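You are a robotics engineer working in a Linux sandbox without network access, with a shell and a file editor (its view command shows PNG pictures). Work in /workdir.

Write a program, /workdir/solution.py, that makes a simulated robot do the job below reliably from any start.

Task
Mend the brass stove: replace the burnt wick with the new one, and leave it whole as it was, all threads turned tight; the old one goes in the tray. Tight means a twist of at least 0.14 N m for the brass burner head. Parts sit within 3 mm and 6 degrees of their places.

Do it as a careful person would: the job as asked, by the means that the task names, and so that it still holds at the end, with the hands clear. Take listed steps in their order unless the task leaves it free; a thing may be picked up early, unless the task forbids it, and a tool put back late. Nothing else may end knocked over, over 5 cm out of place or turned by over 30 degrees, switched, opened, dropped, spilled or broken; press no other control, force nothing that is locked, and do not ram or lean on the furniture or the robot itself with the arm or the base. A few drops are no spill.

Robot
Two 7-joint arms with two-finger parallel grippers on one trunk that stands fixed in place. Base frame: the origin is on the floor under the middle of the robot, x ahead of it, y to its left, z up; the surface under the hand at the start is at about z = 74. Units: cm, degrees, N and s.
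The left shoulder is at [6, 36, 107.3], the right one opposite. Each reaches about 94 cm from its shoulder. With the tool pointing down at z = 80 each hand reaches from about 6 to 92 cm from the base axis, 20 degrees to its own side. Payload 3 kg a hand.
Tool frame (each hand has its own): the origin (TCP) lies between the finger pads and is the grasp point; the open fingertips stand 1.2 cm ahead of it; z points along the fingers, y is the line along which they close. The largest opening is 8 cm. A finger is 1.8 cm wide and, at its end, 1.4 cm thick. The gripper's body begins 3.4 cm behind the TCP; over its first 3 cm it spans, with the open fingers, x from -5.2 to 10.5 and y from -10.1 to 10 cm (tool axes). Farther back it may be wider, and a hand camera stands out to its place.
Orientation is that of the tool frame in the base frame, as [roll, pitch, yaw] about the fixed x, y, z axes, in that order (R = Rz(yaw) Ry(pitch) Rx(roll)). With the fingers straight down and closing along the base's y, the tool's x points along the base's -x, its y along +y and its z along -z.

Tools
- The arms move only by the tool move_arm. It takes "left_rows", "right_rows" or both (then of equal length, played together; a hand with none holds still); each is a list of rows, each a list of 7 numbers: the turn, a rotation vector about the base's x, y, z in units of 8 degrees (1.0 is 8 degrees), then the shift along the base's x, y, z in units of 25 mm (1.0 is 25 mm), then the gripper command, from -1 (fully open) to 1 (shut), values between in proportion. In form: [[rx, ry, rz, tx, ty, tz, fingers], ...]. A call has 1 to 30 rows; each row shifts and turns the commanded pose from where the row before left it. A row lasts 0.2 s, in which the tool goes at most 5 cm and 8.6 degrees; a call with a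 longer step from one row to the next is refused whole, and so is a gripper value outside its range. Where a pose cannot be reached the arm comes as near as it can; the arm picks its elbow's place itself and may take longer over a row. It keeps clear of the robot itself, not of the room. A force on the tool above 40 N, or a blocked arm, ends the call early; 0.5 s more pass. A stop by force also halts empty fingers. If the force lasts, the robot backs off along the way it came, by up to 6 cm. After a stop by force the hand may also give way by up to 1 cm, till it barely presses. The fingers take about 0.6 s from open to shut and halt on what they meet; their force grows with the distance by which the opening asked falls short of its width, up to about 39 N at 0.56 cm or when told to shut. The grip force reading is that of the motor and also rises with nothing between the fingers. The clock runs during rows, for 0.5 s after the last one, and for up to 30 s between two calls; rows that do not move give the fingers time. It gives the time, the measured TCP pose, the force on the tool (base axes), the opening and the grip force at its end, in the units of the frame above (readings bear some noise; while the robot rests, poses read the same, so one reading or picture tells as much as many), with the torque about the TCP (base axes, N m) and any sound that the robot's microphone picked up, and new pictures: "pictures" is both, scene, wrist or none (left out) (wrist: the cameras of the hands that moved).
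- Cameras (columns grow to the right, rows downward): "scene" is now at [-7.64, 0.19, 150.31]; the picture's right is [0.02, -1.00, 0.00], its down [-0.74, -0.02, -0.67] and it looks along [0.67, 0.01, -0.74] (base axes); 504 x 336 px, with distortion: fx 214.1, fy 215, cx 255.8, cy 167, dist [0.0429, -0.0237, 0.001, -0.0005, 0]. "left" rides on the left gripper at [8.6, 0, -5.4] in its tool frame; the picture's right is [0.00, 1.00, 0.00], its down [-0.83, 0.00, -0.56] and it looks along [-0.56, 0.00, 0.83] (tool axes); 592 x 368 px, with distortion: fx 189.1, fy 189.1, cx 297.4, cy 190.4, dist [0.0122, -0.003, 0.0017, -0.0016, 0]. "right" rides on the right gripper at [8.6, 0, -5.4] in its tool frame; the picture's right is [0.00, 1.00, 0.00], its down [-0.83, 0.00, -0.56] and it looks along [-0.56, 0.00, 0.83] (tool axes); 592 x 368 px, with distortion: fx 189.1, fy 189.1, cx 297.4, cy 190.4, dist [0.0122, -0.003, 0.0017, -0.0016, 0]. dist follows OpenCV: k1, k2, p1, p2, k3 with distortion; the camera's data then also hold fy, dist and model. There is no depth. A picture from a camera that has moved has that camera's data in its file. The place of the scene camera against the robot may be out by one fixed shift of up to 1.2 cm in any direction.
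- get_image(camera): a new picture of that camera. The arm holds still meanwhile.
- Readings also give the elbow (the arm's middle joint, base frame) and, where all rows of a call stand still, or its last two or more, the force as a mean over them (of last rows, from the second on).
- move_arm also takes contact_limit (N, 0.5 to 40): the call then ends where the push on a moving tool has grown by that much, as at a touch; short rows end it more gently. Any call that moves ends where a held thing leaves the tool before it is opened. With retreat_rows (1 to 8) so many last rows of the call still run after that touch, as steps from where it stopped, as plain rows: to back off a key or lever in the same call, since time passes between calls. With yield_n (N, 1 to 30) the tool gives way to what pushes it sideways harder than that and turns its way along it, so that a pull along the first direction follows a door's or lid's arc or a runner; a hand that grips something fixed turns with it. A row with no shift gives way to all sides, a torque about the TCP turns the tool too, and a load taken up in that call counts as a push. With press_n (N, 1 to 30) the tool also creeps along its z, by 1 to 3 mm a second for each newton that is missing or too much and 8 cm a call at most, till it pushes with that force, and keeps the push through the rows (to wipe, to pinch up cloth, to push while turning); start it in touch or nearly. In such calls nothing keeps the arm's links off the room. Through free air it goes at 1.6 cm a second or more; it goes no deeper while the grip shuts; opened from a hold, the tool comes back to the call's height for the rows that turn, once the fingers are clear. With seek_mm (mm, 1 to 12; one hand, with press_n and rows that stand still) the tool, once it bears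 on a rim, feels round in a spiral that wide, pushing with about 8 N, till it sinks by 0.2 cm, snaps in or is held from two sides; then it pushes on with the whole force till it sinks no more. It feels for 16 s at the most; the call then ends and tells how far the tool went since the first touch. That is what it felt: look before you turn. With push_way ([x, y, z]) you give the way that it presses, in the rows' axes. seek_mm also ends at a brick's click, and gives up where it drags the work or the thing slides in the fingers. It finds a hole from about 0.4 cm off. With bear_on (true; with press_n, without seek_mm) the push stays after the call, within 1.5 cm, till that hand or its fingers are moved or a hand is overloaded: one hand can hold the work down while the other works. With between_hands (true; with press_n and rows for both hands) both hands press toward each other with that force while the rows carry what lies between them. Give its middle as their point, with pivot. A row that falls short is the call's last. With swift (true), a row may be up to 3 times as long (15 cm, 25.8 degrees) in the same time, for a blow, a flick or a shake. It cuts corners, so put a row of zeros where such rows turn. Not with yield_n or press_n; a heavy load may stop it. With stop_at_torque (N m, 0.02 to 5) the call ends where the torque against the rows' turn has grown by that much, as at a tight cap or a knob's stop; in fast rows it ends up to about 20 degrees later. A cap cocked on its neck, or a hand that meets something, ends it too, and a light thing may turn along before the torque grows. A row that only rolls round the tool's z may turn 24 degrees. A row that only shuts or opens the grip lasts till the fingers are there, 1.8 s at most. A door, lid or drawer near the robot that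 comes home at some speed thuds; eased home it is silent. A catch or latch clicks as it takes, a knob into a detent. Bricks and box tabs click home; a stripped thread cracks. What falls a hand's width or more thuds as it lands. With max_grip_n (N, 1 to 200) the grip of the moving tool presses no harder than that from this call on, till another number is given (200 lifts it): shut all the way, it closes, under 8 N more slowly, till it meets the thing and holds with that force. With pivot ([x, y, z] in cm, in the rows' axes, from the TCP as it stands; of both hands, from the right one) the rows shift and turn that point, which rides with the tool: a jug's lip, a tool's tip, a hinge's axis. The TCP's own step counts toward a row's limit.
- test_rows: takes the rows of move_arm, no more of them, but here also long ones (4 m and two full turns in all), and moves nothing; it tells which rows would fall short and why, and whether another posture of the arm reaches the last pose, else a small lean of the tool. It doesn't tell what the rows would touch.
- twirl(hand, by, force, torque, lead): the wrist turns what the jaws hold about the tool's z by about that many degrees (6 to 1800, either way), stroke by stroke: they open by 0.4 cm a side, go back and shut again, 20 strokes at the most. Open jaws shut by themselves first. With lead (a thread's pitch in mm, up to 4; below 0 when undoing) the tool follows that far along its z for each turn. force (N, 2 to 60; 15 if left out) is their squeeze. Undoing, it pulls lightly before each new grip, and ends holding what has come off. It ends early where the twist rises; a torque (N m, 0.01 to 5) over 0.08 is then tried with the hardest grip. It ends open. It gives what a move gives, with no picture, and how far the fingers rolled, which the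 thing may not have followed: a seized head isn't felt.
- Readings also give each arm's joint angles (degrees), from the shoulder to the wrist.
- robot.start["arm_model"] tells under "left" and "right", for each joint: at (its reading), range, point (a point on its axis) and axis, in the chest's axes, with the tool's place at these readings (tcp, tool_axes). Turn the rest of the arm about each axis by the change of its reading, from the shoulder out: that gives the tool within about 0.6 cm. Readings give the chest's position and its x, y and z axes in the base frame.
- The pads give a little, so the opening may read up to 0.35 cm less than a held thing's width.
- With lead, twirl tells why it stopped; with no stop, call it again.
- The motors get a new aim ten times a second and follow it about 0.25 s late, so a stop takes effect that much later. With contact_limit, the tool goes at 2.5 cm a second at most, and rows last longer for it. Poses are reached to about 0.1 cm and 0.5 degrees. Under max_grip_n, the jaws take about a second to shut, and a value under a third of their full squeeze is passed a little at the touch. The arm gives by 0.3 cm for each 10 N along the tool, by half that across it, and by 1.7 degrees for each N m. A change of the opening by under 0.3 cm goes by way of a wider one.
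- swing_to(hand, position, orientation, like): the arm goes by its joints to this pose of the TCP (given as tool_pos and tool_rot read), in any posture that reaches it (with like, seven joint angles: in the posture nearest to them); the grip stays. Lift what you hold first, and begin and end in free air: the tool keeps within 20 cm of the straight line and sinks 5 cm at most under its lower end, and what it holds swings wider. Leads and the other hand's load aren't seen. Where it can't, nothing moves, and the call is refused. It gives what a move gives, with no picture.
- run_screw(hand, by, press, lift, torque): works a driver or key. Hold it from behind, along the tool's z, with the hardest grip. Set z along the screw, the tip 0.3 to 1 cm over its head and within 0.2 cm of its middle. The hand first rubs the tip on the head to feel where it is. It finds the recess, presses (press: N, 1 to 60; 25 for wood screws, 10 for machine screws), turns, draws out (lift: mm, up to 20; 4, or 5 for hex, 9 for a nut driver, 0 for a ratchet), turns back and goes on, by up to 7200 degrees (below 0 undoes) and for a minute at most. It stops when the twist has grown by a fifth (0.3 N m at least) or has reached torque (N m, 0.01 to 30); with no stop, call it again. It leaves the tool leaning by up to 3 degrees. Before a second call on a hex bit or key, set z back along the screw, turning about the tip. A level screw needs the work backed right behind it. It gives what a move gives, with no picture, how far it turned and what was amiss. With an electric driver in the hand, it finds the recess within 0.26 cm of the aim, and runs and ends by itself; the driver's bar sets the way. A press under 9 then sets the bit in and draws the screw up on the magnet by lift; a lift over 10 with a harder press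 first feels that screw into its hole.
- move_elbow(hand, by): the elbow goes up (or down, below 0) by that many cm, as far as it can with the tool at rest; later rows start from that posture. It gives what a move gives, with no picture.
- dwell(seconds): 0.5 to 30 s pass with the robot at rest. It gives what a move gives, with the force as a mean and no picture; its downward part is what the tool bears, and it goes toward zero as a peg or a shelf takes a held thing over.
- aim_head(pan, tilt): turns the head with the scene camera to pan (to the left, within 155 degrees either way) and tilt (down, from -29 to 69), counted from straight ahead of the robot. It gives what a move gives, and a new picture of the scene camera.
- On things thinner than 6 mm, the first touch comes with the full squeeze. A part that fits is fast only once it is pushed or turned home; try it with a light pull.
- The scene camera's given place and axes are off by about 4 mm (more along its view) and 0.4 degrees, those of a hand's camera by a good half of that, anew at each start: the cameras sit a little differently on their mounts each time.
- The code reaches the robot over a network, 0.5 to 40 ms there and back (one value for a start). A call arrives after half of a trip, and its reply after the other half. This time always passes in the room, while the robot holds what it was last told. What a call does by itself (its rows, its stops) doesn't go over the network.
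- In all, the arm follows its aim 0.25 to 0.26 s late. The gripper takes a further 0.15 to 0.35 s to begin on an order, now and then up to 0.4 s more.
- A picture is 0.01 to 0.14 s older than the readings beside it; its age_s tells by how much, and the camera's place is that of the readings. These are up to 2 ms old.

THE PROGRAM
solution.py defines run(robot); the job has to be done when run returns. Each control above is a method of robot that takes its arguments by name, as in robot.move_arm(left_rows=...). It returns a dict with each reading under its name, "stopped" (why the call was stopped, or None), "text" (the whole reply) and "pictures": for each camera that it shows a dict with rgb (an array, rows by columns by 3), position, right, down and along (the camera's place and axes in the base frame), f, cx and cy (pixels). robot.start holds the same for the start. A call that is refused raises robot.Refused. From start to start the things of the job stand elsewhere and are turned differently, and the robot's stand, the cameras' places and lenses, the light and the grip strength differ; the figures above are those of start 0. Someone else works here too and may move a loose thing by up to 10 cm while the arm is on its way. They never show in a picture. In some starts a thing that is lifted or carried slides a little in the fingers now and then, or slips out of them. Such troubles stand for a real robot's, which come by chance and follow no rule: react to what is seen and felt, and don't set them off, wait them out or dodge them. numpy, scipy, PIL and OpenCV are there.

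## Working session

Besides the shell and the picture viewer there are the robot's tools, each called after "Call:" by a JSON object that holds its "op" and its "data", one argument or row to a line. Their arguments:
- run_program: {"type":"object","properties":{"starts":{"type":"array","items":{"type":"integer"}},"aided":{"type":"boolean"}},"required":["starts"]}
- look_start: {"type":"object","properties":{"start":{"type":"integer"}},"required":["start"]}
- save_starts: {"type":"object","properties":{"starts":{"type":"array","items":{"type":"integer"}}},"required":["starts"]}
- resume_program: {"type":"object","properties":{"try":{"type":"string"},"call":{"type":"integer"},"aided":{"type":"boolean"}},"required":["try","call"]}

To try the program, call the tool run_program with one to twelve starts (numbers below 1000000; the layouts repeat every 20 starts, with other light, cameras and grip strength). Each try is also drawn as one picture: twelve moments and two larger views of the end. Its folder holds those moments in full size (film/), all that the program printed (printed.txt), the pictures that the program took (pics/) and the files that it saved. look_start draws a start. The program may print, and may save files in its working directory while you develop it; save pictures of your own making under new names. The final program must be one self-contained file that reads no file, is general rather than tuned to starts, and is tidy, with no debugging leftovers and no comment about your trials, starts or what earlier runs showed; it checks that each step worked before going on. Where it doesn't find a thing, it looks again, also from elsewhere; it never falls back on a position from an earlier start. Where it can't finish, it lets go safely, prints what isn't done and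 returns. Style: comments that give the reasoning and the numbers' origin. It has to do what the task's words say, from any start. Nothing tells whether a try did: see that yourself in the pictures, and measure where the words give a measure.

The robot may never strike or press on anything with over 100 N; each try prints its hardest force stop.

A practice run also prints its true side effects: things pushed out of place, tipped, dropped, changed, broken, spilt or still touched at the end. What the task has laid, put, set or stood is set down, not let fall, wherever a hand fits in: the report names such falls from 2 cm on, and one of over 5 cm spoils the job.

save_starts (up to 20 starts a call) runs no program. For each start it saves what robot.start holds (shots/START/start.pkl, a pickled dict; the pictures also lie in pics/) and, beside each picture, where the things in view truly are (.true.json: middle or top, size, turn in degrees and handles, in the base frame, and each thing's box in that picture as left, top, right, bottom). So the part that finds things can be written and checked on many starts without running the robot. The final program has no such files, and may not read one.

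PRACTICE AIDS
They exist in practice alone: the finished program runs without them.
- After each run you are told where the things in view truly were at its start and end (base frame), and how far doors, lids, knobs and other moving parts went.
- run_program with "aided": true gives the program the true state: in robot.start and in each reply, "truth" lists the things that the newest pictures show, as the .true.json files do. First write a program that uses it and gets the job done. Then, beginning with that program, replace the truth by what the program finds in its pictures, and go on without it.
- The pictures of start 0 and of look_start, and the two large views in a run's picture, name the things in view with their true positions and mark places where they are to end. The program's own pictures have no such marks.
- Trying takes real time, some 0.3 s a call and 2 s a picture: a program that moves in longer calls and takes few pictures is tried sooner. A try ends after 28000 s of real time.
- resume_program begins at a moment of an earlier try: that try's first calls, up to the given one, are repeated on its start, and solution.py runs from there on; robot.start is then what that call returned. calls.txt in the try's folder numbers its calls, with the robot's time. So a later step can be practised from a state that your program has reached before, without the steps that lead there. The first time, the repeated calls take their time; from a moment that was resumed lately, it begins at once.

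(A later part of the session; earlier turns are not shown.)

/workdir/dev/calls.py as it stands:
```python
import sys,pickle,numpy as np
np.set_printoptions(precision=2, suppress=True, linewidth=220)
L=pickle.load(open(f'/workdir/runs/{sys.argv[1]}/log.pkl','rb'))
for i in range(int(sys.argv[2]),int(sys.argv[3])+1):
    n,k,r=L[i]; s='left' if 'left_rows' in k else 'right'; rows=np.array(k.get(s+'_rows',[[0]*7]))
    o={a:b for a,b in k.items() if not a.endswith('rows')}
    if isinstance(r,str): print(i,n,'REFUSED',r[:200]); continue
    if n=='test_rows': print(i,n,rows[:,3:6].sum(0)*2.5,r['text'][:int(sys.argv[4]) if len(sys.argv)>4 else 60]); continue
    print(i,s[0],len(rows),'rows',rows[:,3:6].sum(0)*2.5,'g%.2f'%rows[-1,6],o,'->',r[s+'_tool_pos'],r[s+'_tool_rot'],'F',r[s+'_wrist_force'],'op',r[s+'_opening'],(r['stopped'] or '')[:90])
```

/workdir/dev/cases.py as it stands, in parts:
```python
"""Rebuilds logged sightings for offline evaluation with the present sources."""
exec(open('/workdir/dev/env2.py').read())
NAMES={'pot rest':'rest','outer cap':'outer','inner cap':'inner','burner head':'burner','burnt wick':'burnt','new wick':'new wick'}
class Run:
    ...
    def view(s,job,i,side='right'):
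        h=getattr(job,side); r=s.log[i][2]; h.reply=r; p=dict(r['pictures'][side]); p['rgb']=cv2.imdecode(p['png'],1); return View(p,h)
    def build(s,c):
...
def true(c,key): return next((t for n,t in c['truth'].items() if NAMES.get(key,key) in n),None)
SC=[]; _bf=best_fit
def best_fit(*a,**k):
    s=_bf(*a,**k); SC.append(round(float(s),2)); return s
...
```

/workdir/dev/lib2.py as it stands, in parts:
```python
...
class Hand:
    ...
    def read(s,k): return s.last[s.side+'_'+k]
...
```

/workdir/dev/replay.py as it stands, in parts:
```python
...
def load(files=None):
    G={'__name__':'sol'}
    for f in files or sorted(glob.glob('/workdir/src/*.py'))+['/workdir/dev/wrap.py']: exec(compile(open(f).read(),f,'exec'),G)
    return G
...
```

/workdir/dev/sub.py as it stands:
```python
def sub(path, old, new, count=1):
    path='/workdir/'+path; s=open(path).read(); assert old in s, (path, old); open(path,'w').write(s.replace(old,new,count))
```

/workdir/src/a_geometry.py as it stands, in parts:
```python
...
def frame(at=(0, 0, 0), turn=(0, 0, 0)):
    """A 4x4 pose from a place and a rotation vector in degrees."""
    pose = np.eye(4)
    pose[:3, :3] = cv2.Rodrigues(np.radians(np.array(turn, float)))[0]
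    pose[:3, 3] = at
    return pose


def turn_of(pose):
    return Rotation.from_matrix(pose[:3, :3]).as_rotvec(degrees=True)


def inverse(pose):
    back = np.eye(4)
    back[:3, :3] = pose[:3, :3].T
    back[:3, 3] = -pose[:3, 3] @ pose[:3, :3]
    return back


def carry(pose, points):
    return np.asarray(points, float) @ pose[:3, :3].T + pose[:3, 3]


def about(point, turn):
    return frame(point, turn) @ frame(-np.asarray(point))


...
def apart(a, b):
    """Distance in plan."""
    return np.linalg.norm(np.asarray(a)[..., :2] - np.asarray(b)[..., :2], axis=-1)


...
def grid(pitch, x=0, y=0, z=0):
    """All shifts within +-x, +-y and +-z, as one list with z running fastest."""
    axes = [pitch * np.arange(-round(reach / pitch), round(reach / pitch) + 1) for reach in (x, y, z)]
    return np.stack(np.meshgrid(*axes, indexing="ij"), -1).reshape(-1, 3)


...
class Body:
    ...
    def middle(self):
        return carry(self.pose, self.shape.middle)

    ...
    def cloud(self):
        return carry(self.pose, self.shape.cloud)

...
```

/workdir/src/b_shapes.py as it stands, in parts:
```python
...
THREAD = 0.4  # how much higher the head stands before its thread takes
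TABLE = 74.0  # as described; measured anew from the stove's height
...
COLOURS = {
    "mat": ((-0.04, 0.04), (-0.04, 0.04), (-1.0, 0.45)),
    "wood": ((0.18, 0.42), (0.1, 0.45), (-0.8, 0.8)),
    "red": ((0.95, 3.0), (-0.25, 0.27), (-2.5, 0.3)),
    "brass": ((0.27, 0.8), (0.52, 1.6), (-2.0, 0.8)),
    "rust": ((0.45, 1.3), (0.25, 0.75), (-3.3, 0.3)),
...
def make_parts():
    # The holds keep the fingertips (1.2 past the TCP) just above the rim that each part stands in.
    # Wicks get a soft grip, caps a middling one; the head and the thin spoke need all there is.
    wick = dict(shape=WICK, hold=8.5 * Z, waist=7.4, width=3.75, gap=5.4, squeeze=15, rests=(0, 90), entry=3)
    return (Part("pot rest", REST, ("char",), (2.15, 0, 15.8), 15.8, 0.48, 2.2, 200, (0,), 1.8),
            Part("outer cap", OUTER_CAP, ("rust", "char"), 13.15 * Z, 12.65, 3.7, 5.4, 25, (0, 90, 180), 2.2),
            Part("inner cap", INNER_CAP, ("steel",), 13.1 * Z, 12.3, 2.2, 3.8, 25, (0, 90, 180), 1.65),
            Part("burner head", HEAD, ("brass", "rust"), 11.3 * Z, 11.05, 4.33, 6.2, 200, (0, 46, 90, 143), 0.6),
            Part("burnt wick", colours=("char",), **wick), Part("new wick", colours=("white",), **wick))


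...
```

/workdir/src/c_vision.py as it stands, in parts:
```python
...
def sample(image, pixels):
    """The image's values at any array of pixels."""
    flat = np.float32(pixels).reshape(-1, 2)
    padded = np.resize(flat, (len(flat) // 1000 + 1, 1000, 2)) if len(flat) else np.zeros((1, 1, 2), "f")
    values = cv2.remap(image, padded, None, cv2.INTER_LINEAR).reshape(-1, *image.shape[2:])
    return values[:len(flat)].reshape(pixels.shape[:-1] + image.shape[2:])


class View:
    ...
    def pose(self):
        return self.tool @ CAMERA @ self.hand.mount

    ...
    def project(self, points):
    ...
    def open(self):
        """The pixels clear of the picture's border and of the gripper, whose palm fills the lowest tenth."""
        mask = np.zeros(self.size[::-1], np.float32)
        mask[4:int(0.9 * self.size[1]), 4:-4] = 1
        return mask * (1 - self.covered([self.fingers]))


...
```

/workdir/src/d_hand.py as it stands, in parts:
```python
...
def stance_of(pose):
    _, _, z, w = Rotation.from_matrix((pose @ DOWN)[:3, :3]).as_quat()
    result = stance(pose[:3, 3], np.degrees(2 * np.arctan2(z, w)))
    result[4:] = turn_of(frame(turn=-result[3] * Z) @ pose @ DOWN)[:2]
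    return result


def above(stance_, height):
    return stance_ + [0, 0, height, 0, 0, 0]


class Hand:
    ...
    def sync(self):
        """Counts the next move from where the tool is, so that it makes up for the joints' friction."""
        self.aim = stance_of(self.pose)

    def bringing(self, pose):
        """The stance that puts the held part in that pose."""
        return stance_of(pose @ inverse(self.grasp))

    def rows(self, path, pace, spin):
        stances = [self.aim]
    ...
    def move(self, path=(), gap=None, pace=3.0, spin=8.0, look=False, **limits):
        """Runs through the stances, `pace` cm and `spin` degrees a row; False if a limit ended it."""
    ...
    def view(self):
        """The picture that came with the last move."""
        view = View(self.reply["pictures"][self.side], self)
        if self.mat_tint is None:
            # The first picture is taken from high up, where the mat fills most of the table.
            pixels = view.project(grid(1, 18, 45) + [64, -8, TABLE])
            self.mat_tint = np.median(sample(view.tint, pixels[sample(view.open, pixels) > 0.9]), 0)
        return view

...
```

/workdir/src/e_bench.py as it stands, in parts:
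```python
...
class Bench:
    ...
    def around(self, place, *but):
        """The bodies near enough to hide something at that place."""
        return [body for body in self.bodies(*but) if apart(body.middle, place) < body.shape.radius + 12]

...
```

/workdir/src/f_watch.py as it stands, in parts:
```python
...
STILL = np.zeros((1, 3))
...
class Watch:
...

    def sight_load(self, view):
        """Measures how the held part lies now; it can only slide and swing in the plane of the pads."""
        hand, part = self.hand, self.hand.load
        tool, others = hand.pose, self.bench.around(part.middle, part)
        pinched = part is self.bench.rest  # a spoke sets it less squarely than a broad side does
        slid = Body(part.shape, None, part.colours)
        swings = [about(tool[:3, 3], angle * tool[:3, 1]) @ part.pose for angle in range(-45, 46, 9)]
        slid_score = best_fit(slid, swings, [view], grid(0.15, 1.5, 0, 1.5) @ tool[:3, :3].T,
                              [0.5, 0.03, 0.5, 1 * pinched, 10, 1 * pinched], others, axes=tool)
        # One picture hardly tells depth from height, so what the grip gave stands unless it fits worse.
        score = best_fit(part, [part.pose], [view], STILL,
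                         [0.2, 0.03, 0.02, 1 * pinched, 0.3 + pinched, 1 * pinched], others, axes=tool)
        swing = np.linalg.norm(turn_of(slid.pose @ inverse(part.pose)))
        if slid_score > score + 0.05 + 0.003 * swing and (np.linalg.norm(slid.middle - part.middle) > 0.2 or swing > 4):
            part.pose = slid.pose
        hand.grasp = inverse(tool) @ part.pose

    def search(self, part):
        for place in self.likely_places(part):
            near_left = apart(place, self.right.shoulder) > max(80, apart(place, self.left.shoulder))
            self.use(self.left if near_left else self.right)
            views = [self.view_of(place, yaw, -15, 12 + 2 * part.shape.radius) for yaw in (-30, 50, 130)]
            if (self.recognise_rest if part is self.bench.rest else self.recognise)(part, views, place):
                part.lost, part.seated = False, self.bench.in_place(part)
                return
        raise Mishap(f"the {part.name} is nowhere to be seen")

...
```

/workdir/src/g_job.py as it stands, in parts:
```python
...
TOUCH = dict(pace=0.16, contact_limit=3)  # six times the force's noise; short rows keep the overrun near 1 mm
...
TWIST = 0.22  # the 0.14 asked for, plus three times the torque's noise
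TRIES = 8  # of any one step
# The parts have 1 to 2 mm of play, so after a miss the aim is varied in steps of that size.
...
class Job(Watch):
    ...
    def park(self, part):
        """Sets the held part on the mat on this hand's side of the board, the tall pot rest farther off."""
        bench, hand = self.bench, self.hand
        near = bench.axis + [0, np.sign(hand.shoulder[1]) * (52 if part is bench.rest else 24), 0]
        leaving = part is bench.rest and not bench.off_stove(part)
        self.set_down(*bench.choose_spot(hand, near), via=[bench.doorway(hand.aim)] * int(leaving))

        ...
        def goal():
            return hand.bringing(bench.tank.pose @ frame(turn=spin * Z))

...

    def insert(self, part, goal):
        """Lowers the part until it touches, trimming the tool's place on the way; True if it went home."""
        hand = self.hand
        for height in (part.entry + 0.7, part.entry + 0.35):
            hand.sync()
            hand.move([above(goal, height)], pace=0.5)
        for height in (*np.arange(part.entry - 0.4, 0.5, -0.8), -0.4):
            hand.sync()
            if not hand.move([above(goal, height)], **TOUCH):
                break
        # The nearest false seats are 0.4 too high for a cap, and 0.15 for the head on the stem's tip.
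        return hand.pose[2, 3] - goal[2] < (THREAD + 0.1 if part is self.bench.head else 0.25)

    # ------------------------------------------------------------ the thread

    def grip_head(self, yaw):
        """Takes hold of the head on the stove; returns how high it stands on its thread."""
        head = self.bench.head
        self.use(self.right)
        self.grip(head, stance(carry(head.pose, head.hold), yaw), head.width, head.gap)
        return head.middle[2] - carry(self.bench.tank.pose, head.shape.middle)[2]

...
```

```bash
cd /workdir && cat > /tmp/ed1.py <<'E'
import sys; sys.path.insert(0,'/workdir/dev')
from sub import sub
s=open('/workdir/src/f_watch.py').read()
a=s.index('    def sight_load(self, view):'); b=s.index('    def search(self, part):')
s=s[:a]+'''    def sight_load(self, view):
        """Checks how the held part lies now; it can only slide down and swing between the pads."""
        hand, part = self.hand, self.hand.load
        tool, others = hand.pose, self.bench.around(part.middle, part)
        pinched = part is self.bench.rest  # a spoke sets it less squarely than a broad side does
        kept, slid = Body(part.shape, None, part.colours), Body(part.shape, None, part.colours)
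        score = best_fit(kept, [part.pose], [view], STILL,
                         [0.2, 0.03, 0.02, 1 * pinched, 0.3 + pinched, 1 * pinched], others, axes=tool)
        swings = [about(tool[:3, 3], angle * tool[:3, 1]) @ part.pose for angle in range(-36, 37, 9)]
        slid_score = best_fit(slid, swings, [view], grid(0.1, z=1.2) - 1.1 * Z,
                              [0.03, 0.03, 0.2, 1 * pinched, 5, 1 * pinched], others, axes=tool)
        # One picture tells less than the grip did, so that stands unless it clearly fits worse.
        swing = np.linalg.norm(turn_of(slid.pose @ inverse(part.pose)))
        if slid_score > score + 0.15 and (np.linalg.norm(slid.middle - part.middle) > 0.25 or swing > 5):
            part.pose = slid.pose
        elif pinched:
            part.pose = kept.pose
        hand.grasp = inverse(tool) @ part.pose

'''+s[b:]
open('/workdir/src/f_watch.py','w').write(s)
E
python /tmp/ed1.py; cat > /tmp/u4.py <<'E'
exec(open('/workdir/dev/cases.py').read())
import glob,os,collections
for run in sorted(os.path.basename(p) for p in glob.glob('/workdir/runs/013*'))[int(sys.argv[1]):int(sys.argv[2])]:
    R=Run(run); last=None
    for c in R.cases:
        if c['name']!='sight_load': continue
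        job,a=R.build(c); p=job.hand.load; t=true(c,p.name)
        if t is None or (p.name==last and c['n']-n0<12): n0=c['n']; continue
        last=p.name; n0=c['n']; p0=p.pose.copy(); tool=job.hand.pose; line=''
        for up,sw in ((0,0),(0.5,0),(1.3,0),(0,12),(0.4,-25)):
            p.pose=frame(up*Z)@about(tool[:3,3]-up*Z,sw*tool[:3,1])@p0 if up else about(tool[:3,3],sw*tool[:3,1])@p0
            job.sight_load(*a); d=p.middle-carry(p0,p.shape.middle)
            line+=' | %.2f %.2f x%+.2f z%+.2f s%2.0f'%(*SC[-2:],d@tool[:3,0],d[2],np.linalg.norm(turn_of(p.pose@inverse(p0))))
        print(run[9:],str(c['n']).ljust(3),p.name[:7],line)
E
(OMP_NUM_THREADS=1 python /tmp/u4.py 0 2 > /tmp/o1 & OMP_NUM_THREADS=1 python /tmp/u4.py 2 5 > /tmp/o2; wait); cat /tmp/o1 /tmp/o2
```

```text
0 40  pot res  | 1.48 1.48 x-0.01 z+0.01 s 0 | 0.74 1.48 x-0.01 z+0.01 s 0 | 0.50 1.48 x-0.01 z+0.01 s 0 | 0.29 1.46 x+0.01 z-0.00 s 0 | 0.20 1.48 x-0.00 z+0.00 s 0
0 52  outer c  | 1.98 1.99 x+0.00 z+0.00 s 0 | 0.90 1.90 x-0.05 z+0.01 s 1 | 0.15 2.01 x-0.12 z-0.03 s 0 | 1.11 1.99 x-0.13 z-0.05 s 1 | 0.98 1.93 x-0.07 z-0.01 s 0
0 65  inner c  | 0.70 0.64 x+0.00 z+0.00 s 0 | 0.41 0.64 x-0.00 z+0.07 s 2 | 0.16 0.66 x-0.08 z+0.02 s 3 | 0.44 0.68 x-0.09 z+0.00 s 2 | 0.30 0.66 x-0.06 z+0.03 s 2
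0 130 burner   | 1.30 1.43 x+0.00 z+0.00 s 0 | 0.43 1.46 x-0.07 z-0.12 s 3 | 0.53 1.52 x-0.16 z-0.17 s 2 | 0.74 1.44 x-0.02 z-0.08 s 1 | 0.66 1.44 x-0.04 z-0.09 s 1
0 145 burnt w  | 1.72 1.71 x+0.00 z+0.00 s 0 | 0.99 1.71 x-0.00 z+0.04 s 0 | 0.28 1.71 x-0.00 z+0.04 s 0 | 1.09 1.70 x+0.05 z+0.08 s 1 | 0.95 1.71 x+0.02 z+0.06 s 0
0 157 new wic  | 1.92 1.91 x+0.00 z+0.00 s 0 | 1.14 1.92 x+0.02 z+0.13 s 4 | 0.84 1.94 x-0.15 z-0.06 s 1 | 1.20 1.92 x+0.03 z+0.13 s 3 | 1.24 1.87 x+0.07 z+0.17 s 4
0 169 new wic  | 1.74 1.82 x+0.00 z+0.00 s 0 | 0.43 1.83 x+0.09 z+0.09 s 1 | 0.14 1.77 x+0.01 z+0.03 s 0 | 1.11 1.82 x+0.21 z+0.17 s 2 | 0.90 1.82 x+0.12 z+0.11 s 1
0 206 burner   | 1.37 1.44 x+0.00 z+0.00 s 0 | 0.35 1.43 x-0.02 z-0.06 s 2 | 0.50 1.43 x-0.02 z-0.06 s 2 | 0.78 1.44 x-0.04 z-0.07 s 2 | 0.60 1.43 x-0.03 z-0.06 s 1
0 273 inner c  | 1.45 1.37 x+0.00 z+0.00 s 0 | 0.82 1.46 x-0.07 z+0.00 s 2 | 0.13 1.43 x-0.07 z+0.02 s 3 | 0.92 1.50 x-0.09 z-0.02 s 2 | 0.26 1.46 x-0.07 z+0.00 s 2
0 290 outer c  | 1.93 1.95 x+0.00 z+0.00 s 0 | 0.81 1.87 x-0.03 z+0.01 s 1 | 0.24 1.87 x-0.03 z+0.01 s 1 | 1.06 1.95 x-0.12 z-0.06 s 1 | 0.27 1.89 x-0.05 z-0.01 s 0
0 308 pot res  | 1.51 1.51 x-0.01 z+0.02 s 0 | 0.80 1.51 x-0.01 z+0.02 s 0 | 0.61 1.51 x-0.01 z+0.02 s 0 | 0.32 1.18 x+0.08 z-0.03 s 1 | 0.29 1.51 x-0.00 z+0.02 s 0
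1 40  pot res  | 1.42 1.42 x-0.03 z+0.01 s 0 | 0.69 1.42 x-0.02 z+0.01 s 0 | 0.47 1.42 x-0.02 z+0.01 s 0 | 0.23 1.39 x-0.01 z+0.00 s 0 | 0.21 1.41 x-0.02 z+0.01 s 0
1 52  outer c  | 1.98 1.97 x+0.00 z+0.00 s 0 | 0.83 1.91 x-0.05 z+0.02 s 0 | 0.17 1.99 x-0.11 z-0.01 s 0 | 0.98 1.97 x-0.12 z-0.04 s 2 | 0.06 1.93 x-0.07 z+0.00 s 1
1 65  inner c  | 0.86 0.73 x+0.00 z+0.00 s 0 | 0.47 0.75 x+0.03 z+0.11 s 2 | 0.14 0.85 x-0.09 z+0.02 s 2 | 0.42 0.74 x+0.03 z+0.12 s 2 | 0.18 0.73 x+0.05 z+0.13 s 2
1 130 burner   | 1.28 1.42 x+0.00 z+0.00 s 0 | 0.46 1.44 x-0.06 z-0.12 s 1 | 0.31 1.42 x-0.04 z-0.11 s 1 | 0.73 1.41 x-0.03 z-0.10 s 1 | 0.48 1.43 x-0.04 z-0.11 s 1
1 145 burnt w  | 1.80 1.81 x+0.00 z+0.00 s 0 | 0.95 1.81 x+0.00 z+0.04 s 0 | 0.21 1.81 x+0.00 z+0.04 s 0 | 1.03 1.82 x+0.06 z+0.09 s 1 | 0.78 1.81 x+0.02 z+0.06 s 1
1 157 new wic  | 1.35 1.70 x+0.05 z+0.09 s 5 | 0.57 1.71 x+0.08 z+0.12 s 5 | 0.51 1.70 x+0.05 z+0.09 s 5 | 0.90 1.66 x+0.00 z+0.04 s 6 | 0.87 1.71 x+0.06 z+0.11 s 5
1 170 new wic  | 1.68 1.75 x+0.00 z+0.00 s 0 | 0.51 1.76 x+0.08 z+0.08 s 1 | 0.12 1.72 x+0.06 z+0.07 s 0 | 0.98 1.72 x+0.06 z+0.07 s 0 | 0.84 1.71 x+0.03 z+0.05 s 0
1 209 burner   | 1.31 1.36 x+0.00 z+0.00 s 0 | 0.22 1.33 x-0.02 z-0.01 s 2 | 0.48 1.34 x-0.03 z-0.02 s 2 | 0.67 1.35 x-0.05 z-0.03 s 2 | 0.62 1.33 x-0.02 z-0.01 s 2
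1 274 inner c  | 1.42 1.47 x+0.00 z+0.00 s 0 | 0.79 1.46 x-0.01 z-0.01 s 2 | 0.20 1.46 x-0.01 z-0.01 s 2 | 0.94 1.49 x-0.09 z-0.07 s 2 | 0.25 1.49 x-0.06 z-0.05 s 2
1 343 inner c  | 1.44 1.51 x+0.00 z+0.00 s 0 | 0.79 1.50 x-0.07 z+0.00 s 2 | 0.20 1.43 x-0.02 z+0.04 s 1 | 0.81 1.51 x-0.09 z-0.02 s 2 | 0.28 1.49 x-0.06 z+0.00 s 2
1 365 outer c  | 1.90 1.93 x+0.00 z+0.00 s 0 | 0.77 1.92 x-0.05 z-0.05 s 2 | 0.26 1.90 x-0.02 z-0.01 s 0 | 1.07 1.93 x-0.06 z-0.04 s 0 | 0.26 1.93 x-0.06 z-0.06 s 2
1 383 pot res  | 1.52 1.52 x-0.05 z+0.02 s 0 | 0.76 1.52 x-0.04 z+0.02 s 0 | 0.62 1.52 x-0.04 z+0.02 s 0 | 0.29 0.94 x+0.14 z-0.08 s 2 | 0.30 1.51 x-0.04 z+0.01 s 0
2 42  pot res  | 1.45 1.45 x-0.01 z+0.06 s 0 | 0.71 1.45 x-0.01 z+0.07 s 0 | 0.58 1.45 x-0.01 z+0.07 s 0 | 0.26 1.44 x+0.00 z+0.06 s 0 | 0.22 1.45 x-0.00 z+0.07 s 0
2 54  outer c  | 1.96 1.95 x+0.00 z+0.00 s 0 | 0.93 1.73 x-0.08 z+0.07 s 1 | 0.14 1.90 x-0.15 z+0.03 s 2 | 1.19 1.94 x-0.23 z-0.07 s 4 | 1.02 1.76 x-0.09 z+0.06 s 1
2 67  inner c  | 0.85 0.83 x+0.00 z+0.00 s 0 | 0.24 0.87 x-0.08 z+0.06 s 2 | 0.02 0.86 x-0.05 z+0.07 s 1 | 0.51 0.88 x-0.11 z+0.04 s 2 | 0.16 0.87 x-0.08 z+0.06 s 2
2 136 burner   | 1.28 1.37 x+0.00 z+0.00 s 0 | 0.49 1.42 x-0.08 z-0.09 s 2 | 0.36 1.53 x-0.18 z-0.14 s 1 | 0.78 1.37 x-0.05 z-0.06 s 2 | 0.52 1.41 x-0.07 z-0.08 s 2
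2 190 burnt w  | 1.76 1.78 x+0.00 z+0.00 s 0 | 0.96 1.78 x+0.00 z+0.03 s 1 | 0.10 1.78 x-0.02 z+0.02 s 1 | 1.05 1.78 x+0.05 z+0.07 s 1 | 0.88 1.79 x+0.03 z+0.05 s 1
2 203 new wic  | 1.73 1.82 x+0.00 z+0.00 s 0 | 0.45 1.80 x+0.10 z+0.10 s 0 | 0.18 1.74 x+0.01 z+0.03 s 1 | 0.97 1.84 x+0.23 z+0.20 s 2 | 0.95 1.77 x+0.04 z+0.05 s 0
2 289 new wic  | 1.72 1.86 x+0.00 z+0.00 s 0 | 1.21 1.80 x+0.09 z+0.12 s 1 | 0.45 1.76 x+0.02 z+0.06 s 0 | 1.00 1.79 x+0.06 z+0.10 s 1 | 0.90 1.78 x+0.04 z+0.08 s 0
2 359 new wic  | 1.78 1.82 x+0.00 z+0.00 s 0 | 0.45 1.80 x+0.10 z+0.07 s 1 | 0.14 1.76 x+0.01 z-0.00 s 1 | 1.04 1.83 x+0.23 z+0.17 s 2 | 0.81 1.83 x+0.14 z+0.10 s 1
2 378 burner   | 1.22 1.22 x+0.00 z+0.00 s 0 | 0.57 1.22 x-0.03 z+0.01 s 1 | 0.39 1.22 x-0.03 z+0.01 s 1 | 0.64 1.24 x-0.05 z-0.00 s 1 | 0.46 1.23 x-0.04 z+0.01 s 1
2 442 inner c  | 1.33 1.35 x+0.00 z+0.00 s 0 | 0.75 1.35 x-0.01 z+0.03 s 2 | 0.06 1.37 x-0.08 z-0.03 s 1 | 0.72 1.38 x-0.07 z-0.02 s 2 | 0.23 1.39 x-0.04 z+0.00 s 2
2 459 outer c  | 1.87 1.91 x+0.00 z+0.00 s 0 | 0.82 1.81 x-0.02 z-0.02 s 2 | 0.17 1.81 x-0.02 z-0.02 s 2 | 1.14 1.90 x-0.12 z-0.08 s 3 | 1.11 1.81 x-0.03 z-0.04 s 4
2 477 pot res  | 1.46 1.46 x+0.01 z+0.02 s 0 | 0.70 1.46 x+0.01 z+0.02 s 0 | 0.51 1.46 x+0.01 z+0.02 s 0 | 0.26 1.45 x+0.02 z+0.02 s 0 | 0.30 1.46 x+0.01 z+0.02 s 0
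3 40  pot res  | 1.44 1.44 x-0.03 z+0.03 s 0 | 0.68 1.44 x-0.03 z+0.03 s 0 | 0.56 1.44 x-0.03 z+0.03 s 0 | 0.25 1.43 x-0.01 z+0.03 s 0 | 0.23 1.44 x-0.02 z+0.03 s 0
3 52  outer c  | 1.96 1.93 x+0.00 z+0.00 s 0 | 0.82 1.87 x-0.04 z+0.08 s 1 | 0.13 1.96 x-0.12 z+0.04 s 0 | 0.92 1.93 x-0.13 z+0.00 s 2 | 0.93 1.88 x-0.07 z+0.05 s 1
3 65  inner c  | 1.18 1.29 x+0.00 z+0.00 s 0 | 0.15 1.22 x-0.00 z+0.08 s 1 | 0.89 1.26 x-0.08 z+0.04 s 1 | 0.74 1.27 x-0.08 z+0.03 s 2 | 0.20 1.23 x-0.05 z+0.05 s 2
3 136 burner   | 1.35 1.43 x+0.00 z+0.00 s 0 | 0.48 1.48 x-0.08 z-0.09 s 2 | 0.39 1.49 x-0.16 z-0.14 s 2 | 0.73 1.43 x-0.03 z-0.05 s 1 | 0.66 1.44 x-0.05 z-0.06 s 1
3 193 burnt w  | 1.65 1.65 x+0.00 z+0.00 s 0 | 0.26 1.65 x-0.00 z+0.02 s 0 | 0.14 1.65 x-0.03 z-0.00 s 0 | 0.83 1.65 x+0.05 z+0.06 s 1 | 0.85 1.64 x+0.02 z+0.03 s 1
3 206 new wic  | 1.86 1.94 x+0.00 z+0.00 s 0 | 1.16 1.96 x+0.10 z+0.15 s 1 | 0.50 1.93 x+0.03 z+0.10 s 0 | 1.07 1.95 x+0.07 z+0.12 s 1 | 0.88 1.95 x+0.14 z+0.18 s 2
3 237 burner   | 1.33 1.37 x+0.00 z+0.00 s 0 | 0.30 1.37 x-0.03 z-0.03 s 2 | 0.49 1.37 x-0.03 z-0.03 s 2 | 0.66 1.38 x-0.04 z-0.03 s 2 | 0.46 1.34 x-0.03 z-0.04 s 1
3 306 inner c  | 1.44 1.51 x+0.00 z+0.00 s 0 | 0.82 1.43 x-0.01 z+0.03 s 1 | 0.18 1.43 x-0.01 z+0.03 s 1 | 0.85 1.50 x-0.09 z-0.02 s 2 | 0.17 1.48 x-0.06 z-0.00 s 2
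3 328 outer c  | 1.90 2.01 x+0.00 z+0.00 s 0 | 0.84 1.97 x-0.07 z-0.05 s 1 | 0.13 2.01 x-0.08 z-0.04 s 1 | 1.14 2.00 x-0.14 z-0.09 s 1 | 0.20 1.99 x-0.08 z-0.06 s 0
3 346 pot res  | 1.46 1.46 x-0.00 z+0.02 s 0 | 0.68 1.46 x-0.00 z+0.02 s 0 | 0.52 1.46 x-0.00 z+0.02 s 0 | 0.27 0.96 x+0.20 z-0.08 s 2 | 0.29 1.46 x+0.00 z+0.02 s 0
4 40  pot res  | 1.43 1.43 x-0.01 z-0.01 s 0 | 0.71 1.43 x-0.01 z-0.01 s 0 | 0.48 1.43 x-0.01 z-0.01 s 0 | 0.29 0.90 x+0.17 z-0.10 s 2 | 0.21 1.43 x+0.00 z-0.01 s 0
4 52  outer c  | 1.93 1.93 x+0.00 z+0.00 s 0 | 0.92 1.90 x-0.03 z+0.01 s 1 | 0.11 1.92 x-0.10 z-0.03 s 0 | 0.89 1.93 x-0.06 z-0.01 s 0 | 0.14 1.91 x-0.04 z+0.00 s 0
4 65  inner c  | 0.67 0.61 x+0.00 z+0.00 s 0 | 0.41 0.61 x-0.01 z+0.08 s 2 | 0.16 0.65 x-0.07 z+0.04 s 3 | 0.43 0.67 x-0.09 z+0.01 s 2 | 0.25 0.60 x+0.01 z+0.09 s 2
4 130 burner   | 1.30 1.39 x+0.00 z+0.00 s 0 | 0.52 1.39 x-0.03 z-0.07 s 1 | 0.45 1.39 x-0.16 z-0.18 s 3 | 0.83 1.38 x-0.02 z-0.07 s 2 | 0.71 1.40 x-0.04 z-0.08 s 1
4 145 burnt w  | 1.75 1.77 x+0.00 z+0.00 s 0 | 1.00 1.77 x+0.01 z+0.05 s 0 | 0.09 1.77 x+0.01 z+0.05 s 0 | 1.07 1.75 x+0.06 z+0.09 s 1 | 0.83 1.75 x+0.03 z+0.07 s 0
4 157 new wic  | 1.66 1.66 x+0.00 z+0.00 s 0 | 0.98 1.65 x+0.02 z+0.06 s 0 | 0.49 1.65 x+0.02 z+0.06 s 0 | 0.97 1.68 x+0.00 z+0.03 s 1 | 0.84 1.67 x+0.02 z+0.06 s 0
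4 169 new wic  | 1.86 1.96 x+0.00 z+0.00 s 0 | 0.39 1.94 x+0.10 z+0.08 s 1 | 0.25 1.86 x+0.02 z+0.02 s 0 | 1.08 1.93 x+0.22 z+0.17 s 2 | 0.94 1.97 x+0.14 z+0.11 s 1
4 194 burner   | 1.34 1.43 x+0.00 z+0.00 s 0 | 0.26 1.42 x-0.01 z-0.04 s 2 | 0.49 1.42 x-0.01 z-0.04 s 2 | 0.71 1.43 x-0.04 z-0.05 s 2 | 0.57 1.41 x-0.02 z-0.04 s 2
4 261 inner c  | 1.33 1.25 x+0.00 z+0.00 s 0 | 0.79 1.35 x-0.07 z+0.01 s 2 | 0.17 1.30 x-0.06 z+0.03 s 3 | 0.78 1.36 x-0.10 z-0.01 s 1 | 0.21 1.35 x-0.07 z+0.01 s 2
4 278 outer c  | 1.94 1.96 x+0.00 z+0.00 s 0 | 0.78 1.91 x-0.02 z-0.00 s 1 | 0.27 1.55 x+0.12 z-0.02 s 7 | 0.97 1.94 x-0.10 z-0.05 s 2 | 0.23 1.93 x-0.03 z+0.00 s 1
4 296 pot res  | 1.51 1.51 x-0.01 z+0.02 s 0 | 0.79 1.51 x-0.01 z+0.02 s 0 | 0.64 1.51 x-0.01 z+0.02 s 0 | 0.32 0.99 x+0.16 z-0.07 s 2 | 0.29 1.51 x-0.00 z+0.01 s 0
```

```bash
cd /workdir && python dev/calls.py 013_start1 325 336 300 | cut -c1-330; python - <<'E'
import pickle
L=pickle.load(open('/workdir/runs/013_start1/log.pkl','rb'))
for i in range(327,333):
    if 'out of reach' in L[i][2]['text']: print(i,L[i][2]['text'])
E
for p in "pot rest" "outer cap" "inner cap" "burner head" "burnt wick" "new wick"; do echo "$p: $(grep -h " sight $p" runs/013*/trace.txt | grep -o '\[[0-9.]*\] [0-9.]*s' | cut -d' ' -f1 | tr -d '[]' | sort -n | tr '\n' ' ')"; done; grep -h RAISED runs/013*/trace.txt | cut -c1-200
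```

```text
325 r 1 rows [0. 0. 0.] g0.02 {'pictures': 'none'} -> [43.65, -41.99, 75.93] [179.9, -1.0, 179.4] F [0.3, -0.7, -0.1] op 3.88 
326 r 4 rows [0.  0.  4.5] g0.02 {'pictures': 'wrist'} -> [43.53, -41.92, 80.41] [179.9, -1.0, 179.4] F [-0.8, -0.1, -0.9] op 3.88 
327 test_rows [-0.19  0.02 -4.68] every row is in reach
328 r 7 rows [-0.19  0.02 -0.18] g0.02 {'pictures': 'wrist'} -> [43.34, -42.02, 80.36] [179.7, 25.8, 179.9] F [-0.4, 0.6, 0.3] op 3.88 
329 r 3 rows [ 0.09  0.06 -4.61] g0.02 {'contact_limit': 5, 'pictures': 'none'} -> [43.33, -42.01, 80.36] [179.7, 25.7, 179.9] F [-0.4, 0.2, 0.2] op 3.88 
330 test_rows [ 1.78 -0.92  1.33] every row is in reach
331 r 12 rows [ 1.78 -0.92  1.33] g-1.00 {'pictures': 'wrist'} -> [45.13, -42.88, 81.67] [-179.7, -15.0, 150.2] F [-0.3, -0.7, -0.2] op 8.01 
332 test_rows [-0.44  2.47  0.  ] every row is in reach
333 r 14 rows [-0.44  2.47  0.  ] g-1.00 {'pictures': 'wrist'} -> [44.77, -40.54, 81.7] [-179.9, -15.1, -130.0] F [0.3, 0.2, -0.8] op 8.01 
334 test_rows [-2.51  0.    0.  ] every row is in reach
335 r 14 rows [-2.51  0.    0.  ] g-1.00 {'pictures': 'wrist'} -> [42.19, -40.57, 81.74] [-179.7, -15.0, -50.1] F [0.5, 0.2, 0.1] op 8.01 
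336 test_rows [ 1.26 -1.52 -5.84] every row is in reach
329 time: 625.0
left_tool_pos: [42.15, 45.9, 112.02]
left_tool_rot: [-180.0, 0.0, 180.0]
left_wrist_force: [0.2, -0.8, 0.2]
left_torque: [0.01, 0.01, 0.0]
left_opening: 8.0
left_finger_force: 0.1
left_joint angles: [0.7, -33.9, -13.8, 143.0, -8.1, 70.2, -8.0]
left_elbow: [-4.81, 38.25, 137.96]
right_tool_pos: [43.33, -42.01, 80.36]
right_tool_rot: [179.7, 25.7, 179.9]
right_wrist_force: [-0.4, 0.2, 0.2]
right_torque: [0.02, -0.01, -0.01]
right_opening: 3.88
right_finger_force: 0.0
right_joint angles: [-32.3, 20.2, 19.1, 168.8, -0.9, -32.8, -14.8]
right_elbow: [22.66, -43.57, 134.1]
right hand out of reach, approached as far as the arm can: row 1 (row 1: joint 6 at its end (1 is at the shoulder); short by 1.2 cm and 1.0 degrees)
right joints allow a turn about the tool's z of: [140.0, -210.0]
chest position: [-0.0, -0.01, 107.3]
chest axes: [[1.0, 0.0, 0.0], [0.0, 1.0, 0.0], [0.0, 0.0, 1.0]]
head pan, tilt: [-2.8, 48.0]
pot rest: 1.45 1.47 1.5 1.51 1.52 1.55 1.55 1.56 1.57 1.57 1.57 1.58 1.58 1.58 1.59 1.61 1.62 1.65 1.66 1.67 
outer cap: 1.54 1.56 1.56 1.56 1.57 1.59 1.62 1.63 1.64 1.66 1.7 1.71 1.77 1.79 1.82 1.86 1.89 1.9 1.91 1.94 
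inner cap: 0.94 1.28 1.34 1.34 1.34 1.38 1.39 1.4 1.4 1.42 1.48 1.5 1.51 1.56 1.58 1.59 1.59 1.6 1.6 1.61 1.63 1.65 
burner head: 1.15 1.19 1.21 1.23 1.24 1.24 1.25 1.25 1.26 1.27 1.28 1.28 1.29 1.29 1.29 1.3 1.3 1.31 1.32 1.32 1.33 1.33 1.34 1.34 1.35 1.35 1.35 1.35 1.35 1.38 1.38 1.39 1.4 1.4 1.41 1.41 1.42 1.43 1.44 1.44 1.44 1.45 1.46 1.46 1.46 1.47 1.47 1.47 1.47 1.47 1.48 1.48 1.48 1.49 1.49 1.49 1.49 1.5 1.51 1.51 1.52 1.52 1.53 1.54 1.55 1.55 1.56 1.58 1.58 1.59 
burnt wick: 1.55 1.62 1.63 1.65 1.65 1.65 1.66 1.68 1.7 1.7 1.71 1.72 1.74 1.74 1.76 
new wick: 1.79 1.83 1.96 1.98 1.98 2.01 2.02 2.04 2.1 2.12 2.15 2.16 2.17 2.2 2.2 2.22 2.23 2.29 2.3 
#320 t611 put_on ['inner cap'] RAISED Mishap it does not go into its place [0.95, 1.49, 1.24]
#329 t625 grip ['inner cap'] RAISED Mishap out of reach [0.94]
#329 t625 put_on ['inner cap'] RAISED Mishap out of reach [0.94]
#69 t148 take_off ['inner cap'] RAISED Mishap something is in the way where it was to go [1.34, 1.13, 0.85]
#257 t462 put_on ['new wick'] RAISED Mishap it does not go into its place [1.87, 1.83, 0.98]
#345 t588 put_on ['new wick'] RAISED Mishap it does not go into its place [1.83, 1.84, 0.98]
#69 t155 sight ['inner cap'] RAISED Mishap the inner cap is not where it was [0.71]
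#69 t155 take_off ['inner cap'] RAISED Mishap the inner cap is not where it was [1.52, 1.18, 0.71]
#32 t103 survey [] RAISED Mishap no wood thing of the right size is in view []
#49 t126 survey [] RAISED Mishap no wood thing of the right size is in view []
#66 t153 survey [] RAISED Mishap no wood thing of the right size is in view []
#83 t180 survey [] RAISED Mishap no wood thing of the right size is in view []
#100 t207 survey [] RAISED Mishap no wood thing of the right size is in view []
#116 t233 survey [] RAISED Mishap no wood thing of the right size is in view []
#132 t260 survey [] RAISED Mishap no wood thing of the right size is in view []
#148 t288 survey [] RAISED Mishap no wood thing of the right size is in view []
```

```bash
cd /workdir && cat > /tmp/u5.py <<'E'
exec(open('/workdir/dev/cases.py').read())
import glob,os,collections
def est(t):
    greenest=t[t[:,0]<=np.percentile(t[:,0],30)]
    m=np.median(greenest,0)
    for _ in range(3): m=np.median(t[np.abs(t-m)[:,:2].max(1)<0.04],0)
    return m,(np.abs(t-m)[:,:2].max(1)<0.04).mean()
for run in sorted(os.path.basename(p) for p in glob.glob('/workdir/runs/01[123]*')):
    try: R=Run(run)
    except Exception: continue
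    job=Job(R); out=''
    ii=[i for i,(n,k,r) in enumerate(R.log) if i and not isinstance(r,str) and r['pictures'].get('right')]
    for i in (ii[0],ii[8],ii[11]):
        v=R.view(job,i); px=v.project(grid(1,18,45)+[64,-8,TABLE]); t=sample(v.tint,px[sample(v.open,px)>0.9])
        m,s=est(t); out+=' | med %s new %s %.2f'%(np.median(t,0),m,s)
    print(run,out)
    ev=[]
    for c in R.cases:
        if c['name']=='sight_load':
            job,a=R.build(c); p=job.hand.load
            if 'cap' in p.name:
                spots=grid(0.1,2,2); spots=spots[apart(spots,(0,0))<0.34*p.width]; end=carry(p.pose,spots+p.shape.cloud[:,2].max()*Z)
                ev.append('%s %.3f %d'%(p.name[0],sample(a[0].tint,a[0].project(end))[:,2].std(),sample(a[0].open,a[0].project(end)).min()>0.5))
    print('     ',ev[:8])
E
OMP_NUM_THREADS=1 python /tmp/u5.py
```

```text
013_start0  | med [-0.1   0.02  4.63] new [-0.11  0.02  4.65] 0.62 | med [-0.1   0.02  4.54] new [-0.1   0.02  4.59] 0.61 | med [-0.09  0.03  4.54] new [-0.1   0.02  4.54] 0.57
      ['o 0.086 1', 'i 0.050 1', 'i 0.092 1', 'o 0.078 1']
013_start1  | med [-0.06  0.12  4.67] new [-0.07  0.12  4.74] 0.62 | med [-0.06  0.12  4.59] new [-0.07  0.12  4.71] 0.62 | med [-0.06  0.13  4.62] new [-0.07  0.12  4.64] 0.60
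      ['o 0.095 1', 'i 0.048 1', 'i 0.054 1', 'i 0.051 1', 'i 0.075 1', 'i 0.060 1', 'i 0.059 1', 'i 0.061 1']
013_start2  | med [-0.13 -0.03  4.8 ] new [-0.14 -0.03  4.94] 0.55 | med [-0.12 -0.03  4.94] new [-0.14 -0.03  5.01] 0.55 | med [-0.13 -0.03  4.93] new [-0.14 -0.03  4.98] 0.56
      ['o 0.089 1', 'i 0.038 1', 'i 0.062 1', 'i 0.060 1', 'o 0.083 1']
013_start3  | med [-0.1   0.03  4.47] new [-0.12  0.02  4.6 ] 0.53 | med [-0.1   0.02  4.55] new [-0.12  0.02  4.57] 0.54 | med [-0.11  0.03  4.62] new [-0.12  0.02  4.68] 0.54
      ['o 0.093 1', 'i 0.030 1', 'i 0.103 1', 'i 0.066 1', 'o 0.081 1']
013_start4  | med [-0.07  0.05  4.48] new [-0.08  0.05  4.52] 0.61 | med [-0.07  0.05  4.46] new [-0.08  0.05  4.52] 0.58 | med [-0.06  0.06  4.61] new [-0.08  0.05  4.61] 0.53
      ['o 0.084 1', 'i 0.063 1', 'i 0.097 1', 'o 0.081 1']
013_start5  | med [0.03 0.04 4.63] new [-0.1   0.03  4.67] 0.43 | med [0.02 0.03 4.75] new [-0.09  0.02  4.79] 0.29 | med [0.01 0.03 4.64] new [-0.1   0.03  4.59] 0.44
      []
```

```bash
cd /workdir && cat > /tmp/ed2.py <<'E'
import sys; sys.path.insert(0,'/workdir/dev')
from sub import sub
sub('src/f_watch.py','range(-36, 37, 9)','range(-36, 37, 6)')
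sub('src/d_hand.py','''            # The first picture is taken from high up, where the mat fills most of the table.
            pixels = view.project(grid(1, 18, 45) + [64, -8, TABLE])
            self.mat_tint = np.median(sample(view.tint, pixels[sample(view.open, pixels) > 0.9]), 0)
''','''            # The first picture is taken from high up, and the mat is the greenest large area in it.
            pixels = view.project(grid(1, 18, 45) + [64, -8, TABLE])
            tints = sample(view.tint, pixels[sample(view.open, pixels) > 0.9])
            mat = tints[:, 0] <= np.percentile(tints[:, 0], 30)
            for _ in range(4):
                self.mat_tint = np.median(tints[mat], 0)
                mat = np.abs(tints - self.mat_tint)[:, :2].max(1) < COLOURS["mat"][0][1]
''')
sub('src/d_hand.py','''        self.aim = stance_of(self.pose)

    def bringing''','''        self.aim = stance_of(self.pose)

    def trim(self):
        """Makes up for half of the miss only: the joints move in jumps of 1 mm, and the rest is chance."""
        self.aim[:3] += 0.5 * (self.pose[:3, 3] - self.aim[:3])

    def bringing''')
sub('src/d_hand.py','''"""Counts the next move from where the tool is, so that it makes up for the joints' friction."""''','''"""Counts the next move from where the tool is, so that it makes up for what the last one missed."""''')
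s=open('/workdir/src/g_job.py').read()
a=s.index('    def insert(self, part, goal):'); b=s.index('    # ------------------------------------------------------------ the thread')
s=s[:a]+'''    def insert(self, part, goal):
        """Lowers the part until it bears; True if it went home."""
        hand = self.hand
        for height in (0.9, 0.6, 0.3):
            hand.trim()
            hand.move([above(goal, part.entry + height)], pace=0.5)
        hand.trim()
        # A touch may be a mere rub. The hand gives way to it, so on a chamfer the next is nearer the middle.
        start = goal
        for _ in range(5):
            hand.move([above(start, goal[2] - 0.4 - start[2])], **TOUCH)
            start = hand.aim
            # The nearest false seats are 0.4 too high for a cap, and 0.15 for the head on the stem's tip.
            if hand.pose[2, 3] - goal[2] < (THREAD + 0.1 if part is self.bench.head else 0.25):
                return True
        return False

'''+s[b:]
open('/workdir/src/g_job.py','w').write(s)
sub('src/g_job.py','TRIES = 8 ','TRIES = 12 ')
sub('src/g_job.py','''        near = bench.axis + [0, np.sign(hand.shoulder[1]) * (52 if part is bench.rest else 24), 0]
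''','''        near = bench.axis + [0, np.sign(hand.shoulder[1]) * (52 if part is bench.rest else 24), 0]
        near[0] = max(near[0], 58)  # closer in, the wrist cannot lean for a new grip
''')
sub('src/b_shapes.py','squeeze=15','squeeze=20')
E
python /tmp/ed2.py && cat /tmp/s8.py | head -40; ./mk.sh dev
```

```text
exec(open('/workdir/dev/env2.py').read())
M=pickle.load(open('/workdir/dev/mounts.pkl','rb'))
def posed(shape, middle, tilt, way):
    return frame(middle, tilt * level(way + 90)) @ frame(-shape.middle)
def attitudes(most):
    return [(tilt, way) for tilt in np.arange(0, most + 1, 22.5)
            for way in 360 * steps(360 * np.sin(np.radians(tilt)), 25)]
P=dict(zip(('rest','outer','inner','burner','burnt','new wick'),make_parts()))
def ends(part,views):
    out=[]
    zs=part.shape.edges[:,0,2]; r=part.width/2
    disc=grid(r/8,r,r); disc=disc[apart(disc,(0,0))<0.68*r]
    for z,s in ((zs.min(),-1),(zs.max(),1)):
        pts=carry(part.pose,disc+z*Z); o=[]
        for v in views:
            c=s*part.pose[:3,2]@unit(v.eye-pts.mean(0))
            if c>0.25:
                t=sample(v.tint,v.project(pts))[:,2]-v.hand.mat_tint[2]; o.append('%.2f:%.2f/%.2f'%(c,t.mean(),t.std()))
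        out.append(o)
    return out
ims=[];lab=[];res=[]
for s in eval(sys.argv[1]):
    L=log(f'009_start{s}'); H=FakeHand(M[s]); v=H.view(L[1]); pts=grid(1,20,40)+[62,-10,74]; px=v.project(pts)
    H.mat_tint=np.median(sample(v.tint,px[sample(v.open,px)>0.9]),0)
    for k,part in list(P.items())[1:]:
        ls=[l for l in L if l['tag']=='near '+k]
        if not ls or truth(ls[-1],k) is None: continue
        t=truth(ls[-1],k); V=[H.view(l) for l in ls]; t0=time.time()
        pts=np.array(t['centre'])+[1,-1,0.5]+grid(0.25,3,3,2)
        tank=Body(TANK,true_stove(L[37])); known=[tank] if k in('burner','outer') else []
        h,n=votes(V,pts,part.colours,known,blur=0.6*part.shape.radius); sc=h/(n+0.5); mid=pts[sc.argmax()]
        board=Body(BOARD,frame((-1,-2,0))@true_stove(L[1]))
        poses=[posed(part.shape,mid,*a) for a in attitudes(180 if k=='burner' else 90)]
        qf=best_fit(part,poses,V,grid(0.25,0.75,0.75,1.25),[1,1,1,20,20,20],[tank],blur=1.5); free=part.pose
        ground=75.2 if board.distance(np.r_[mid[:2],74.8][None])[0]<0 else 74.0
        poses=[posed(part.shape,mid,tl,w) for tl in part.rests for w in 360*steps(360*np.sin(np.radians(tl)),15)]
        poses=[frame((0,0,ground-Body(part.shape,p).foot))@p for p in poses]
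        q=best_fit(part,poses,V,grid(0.15,1.2,1.2),[1,1,0,0,0,20],[tank]); qr=q
        if qf>q+0.1: part.pose=free
        e=''
1659 solution.py
```

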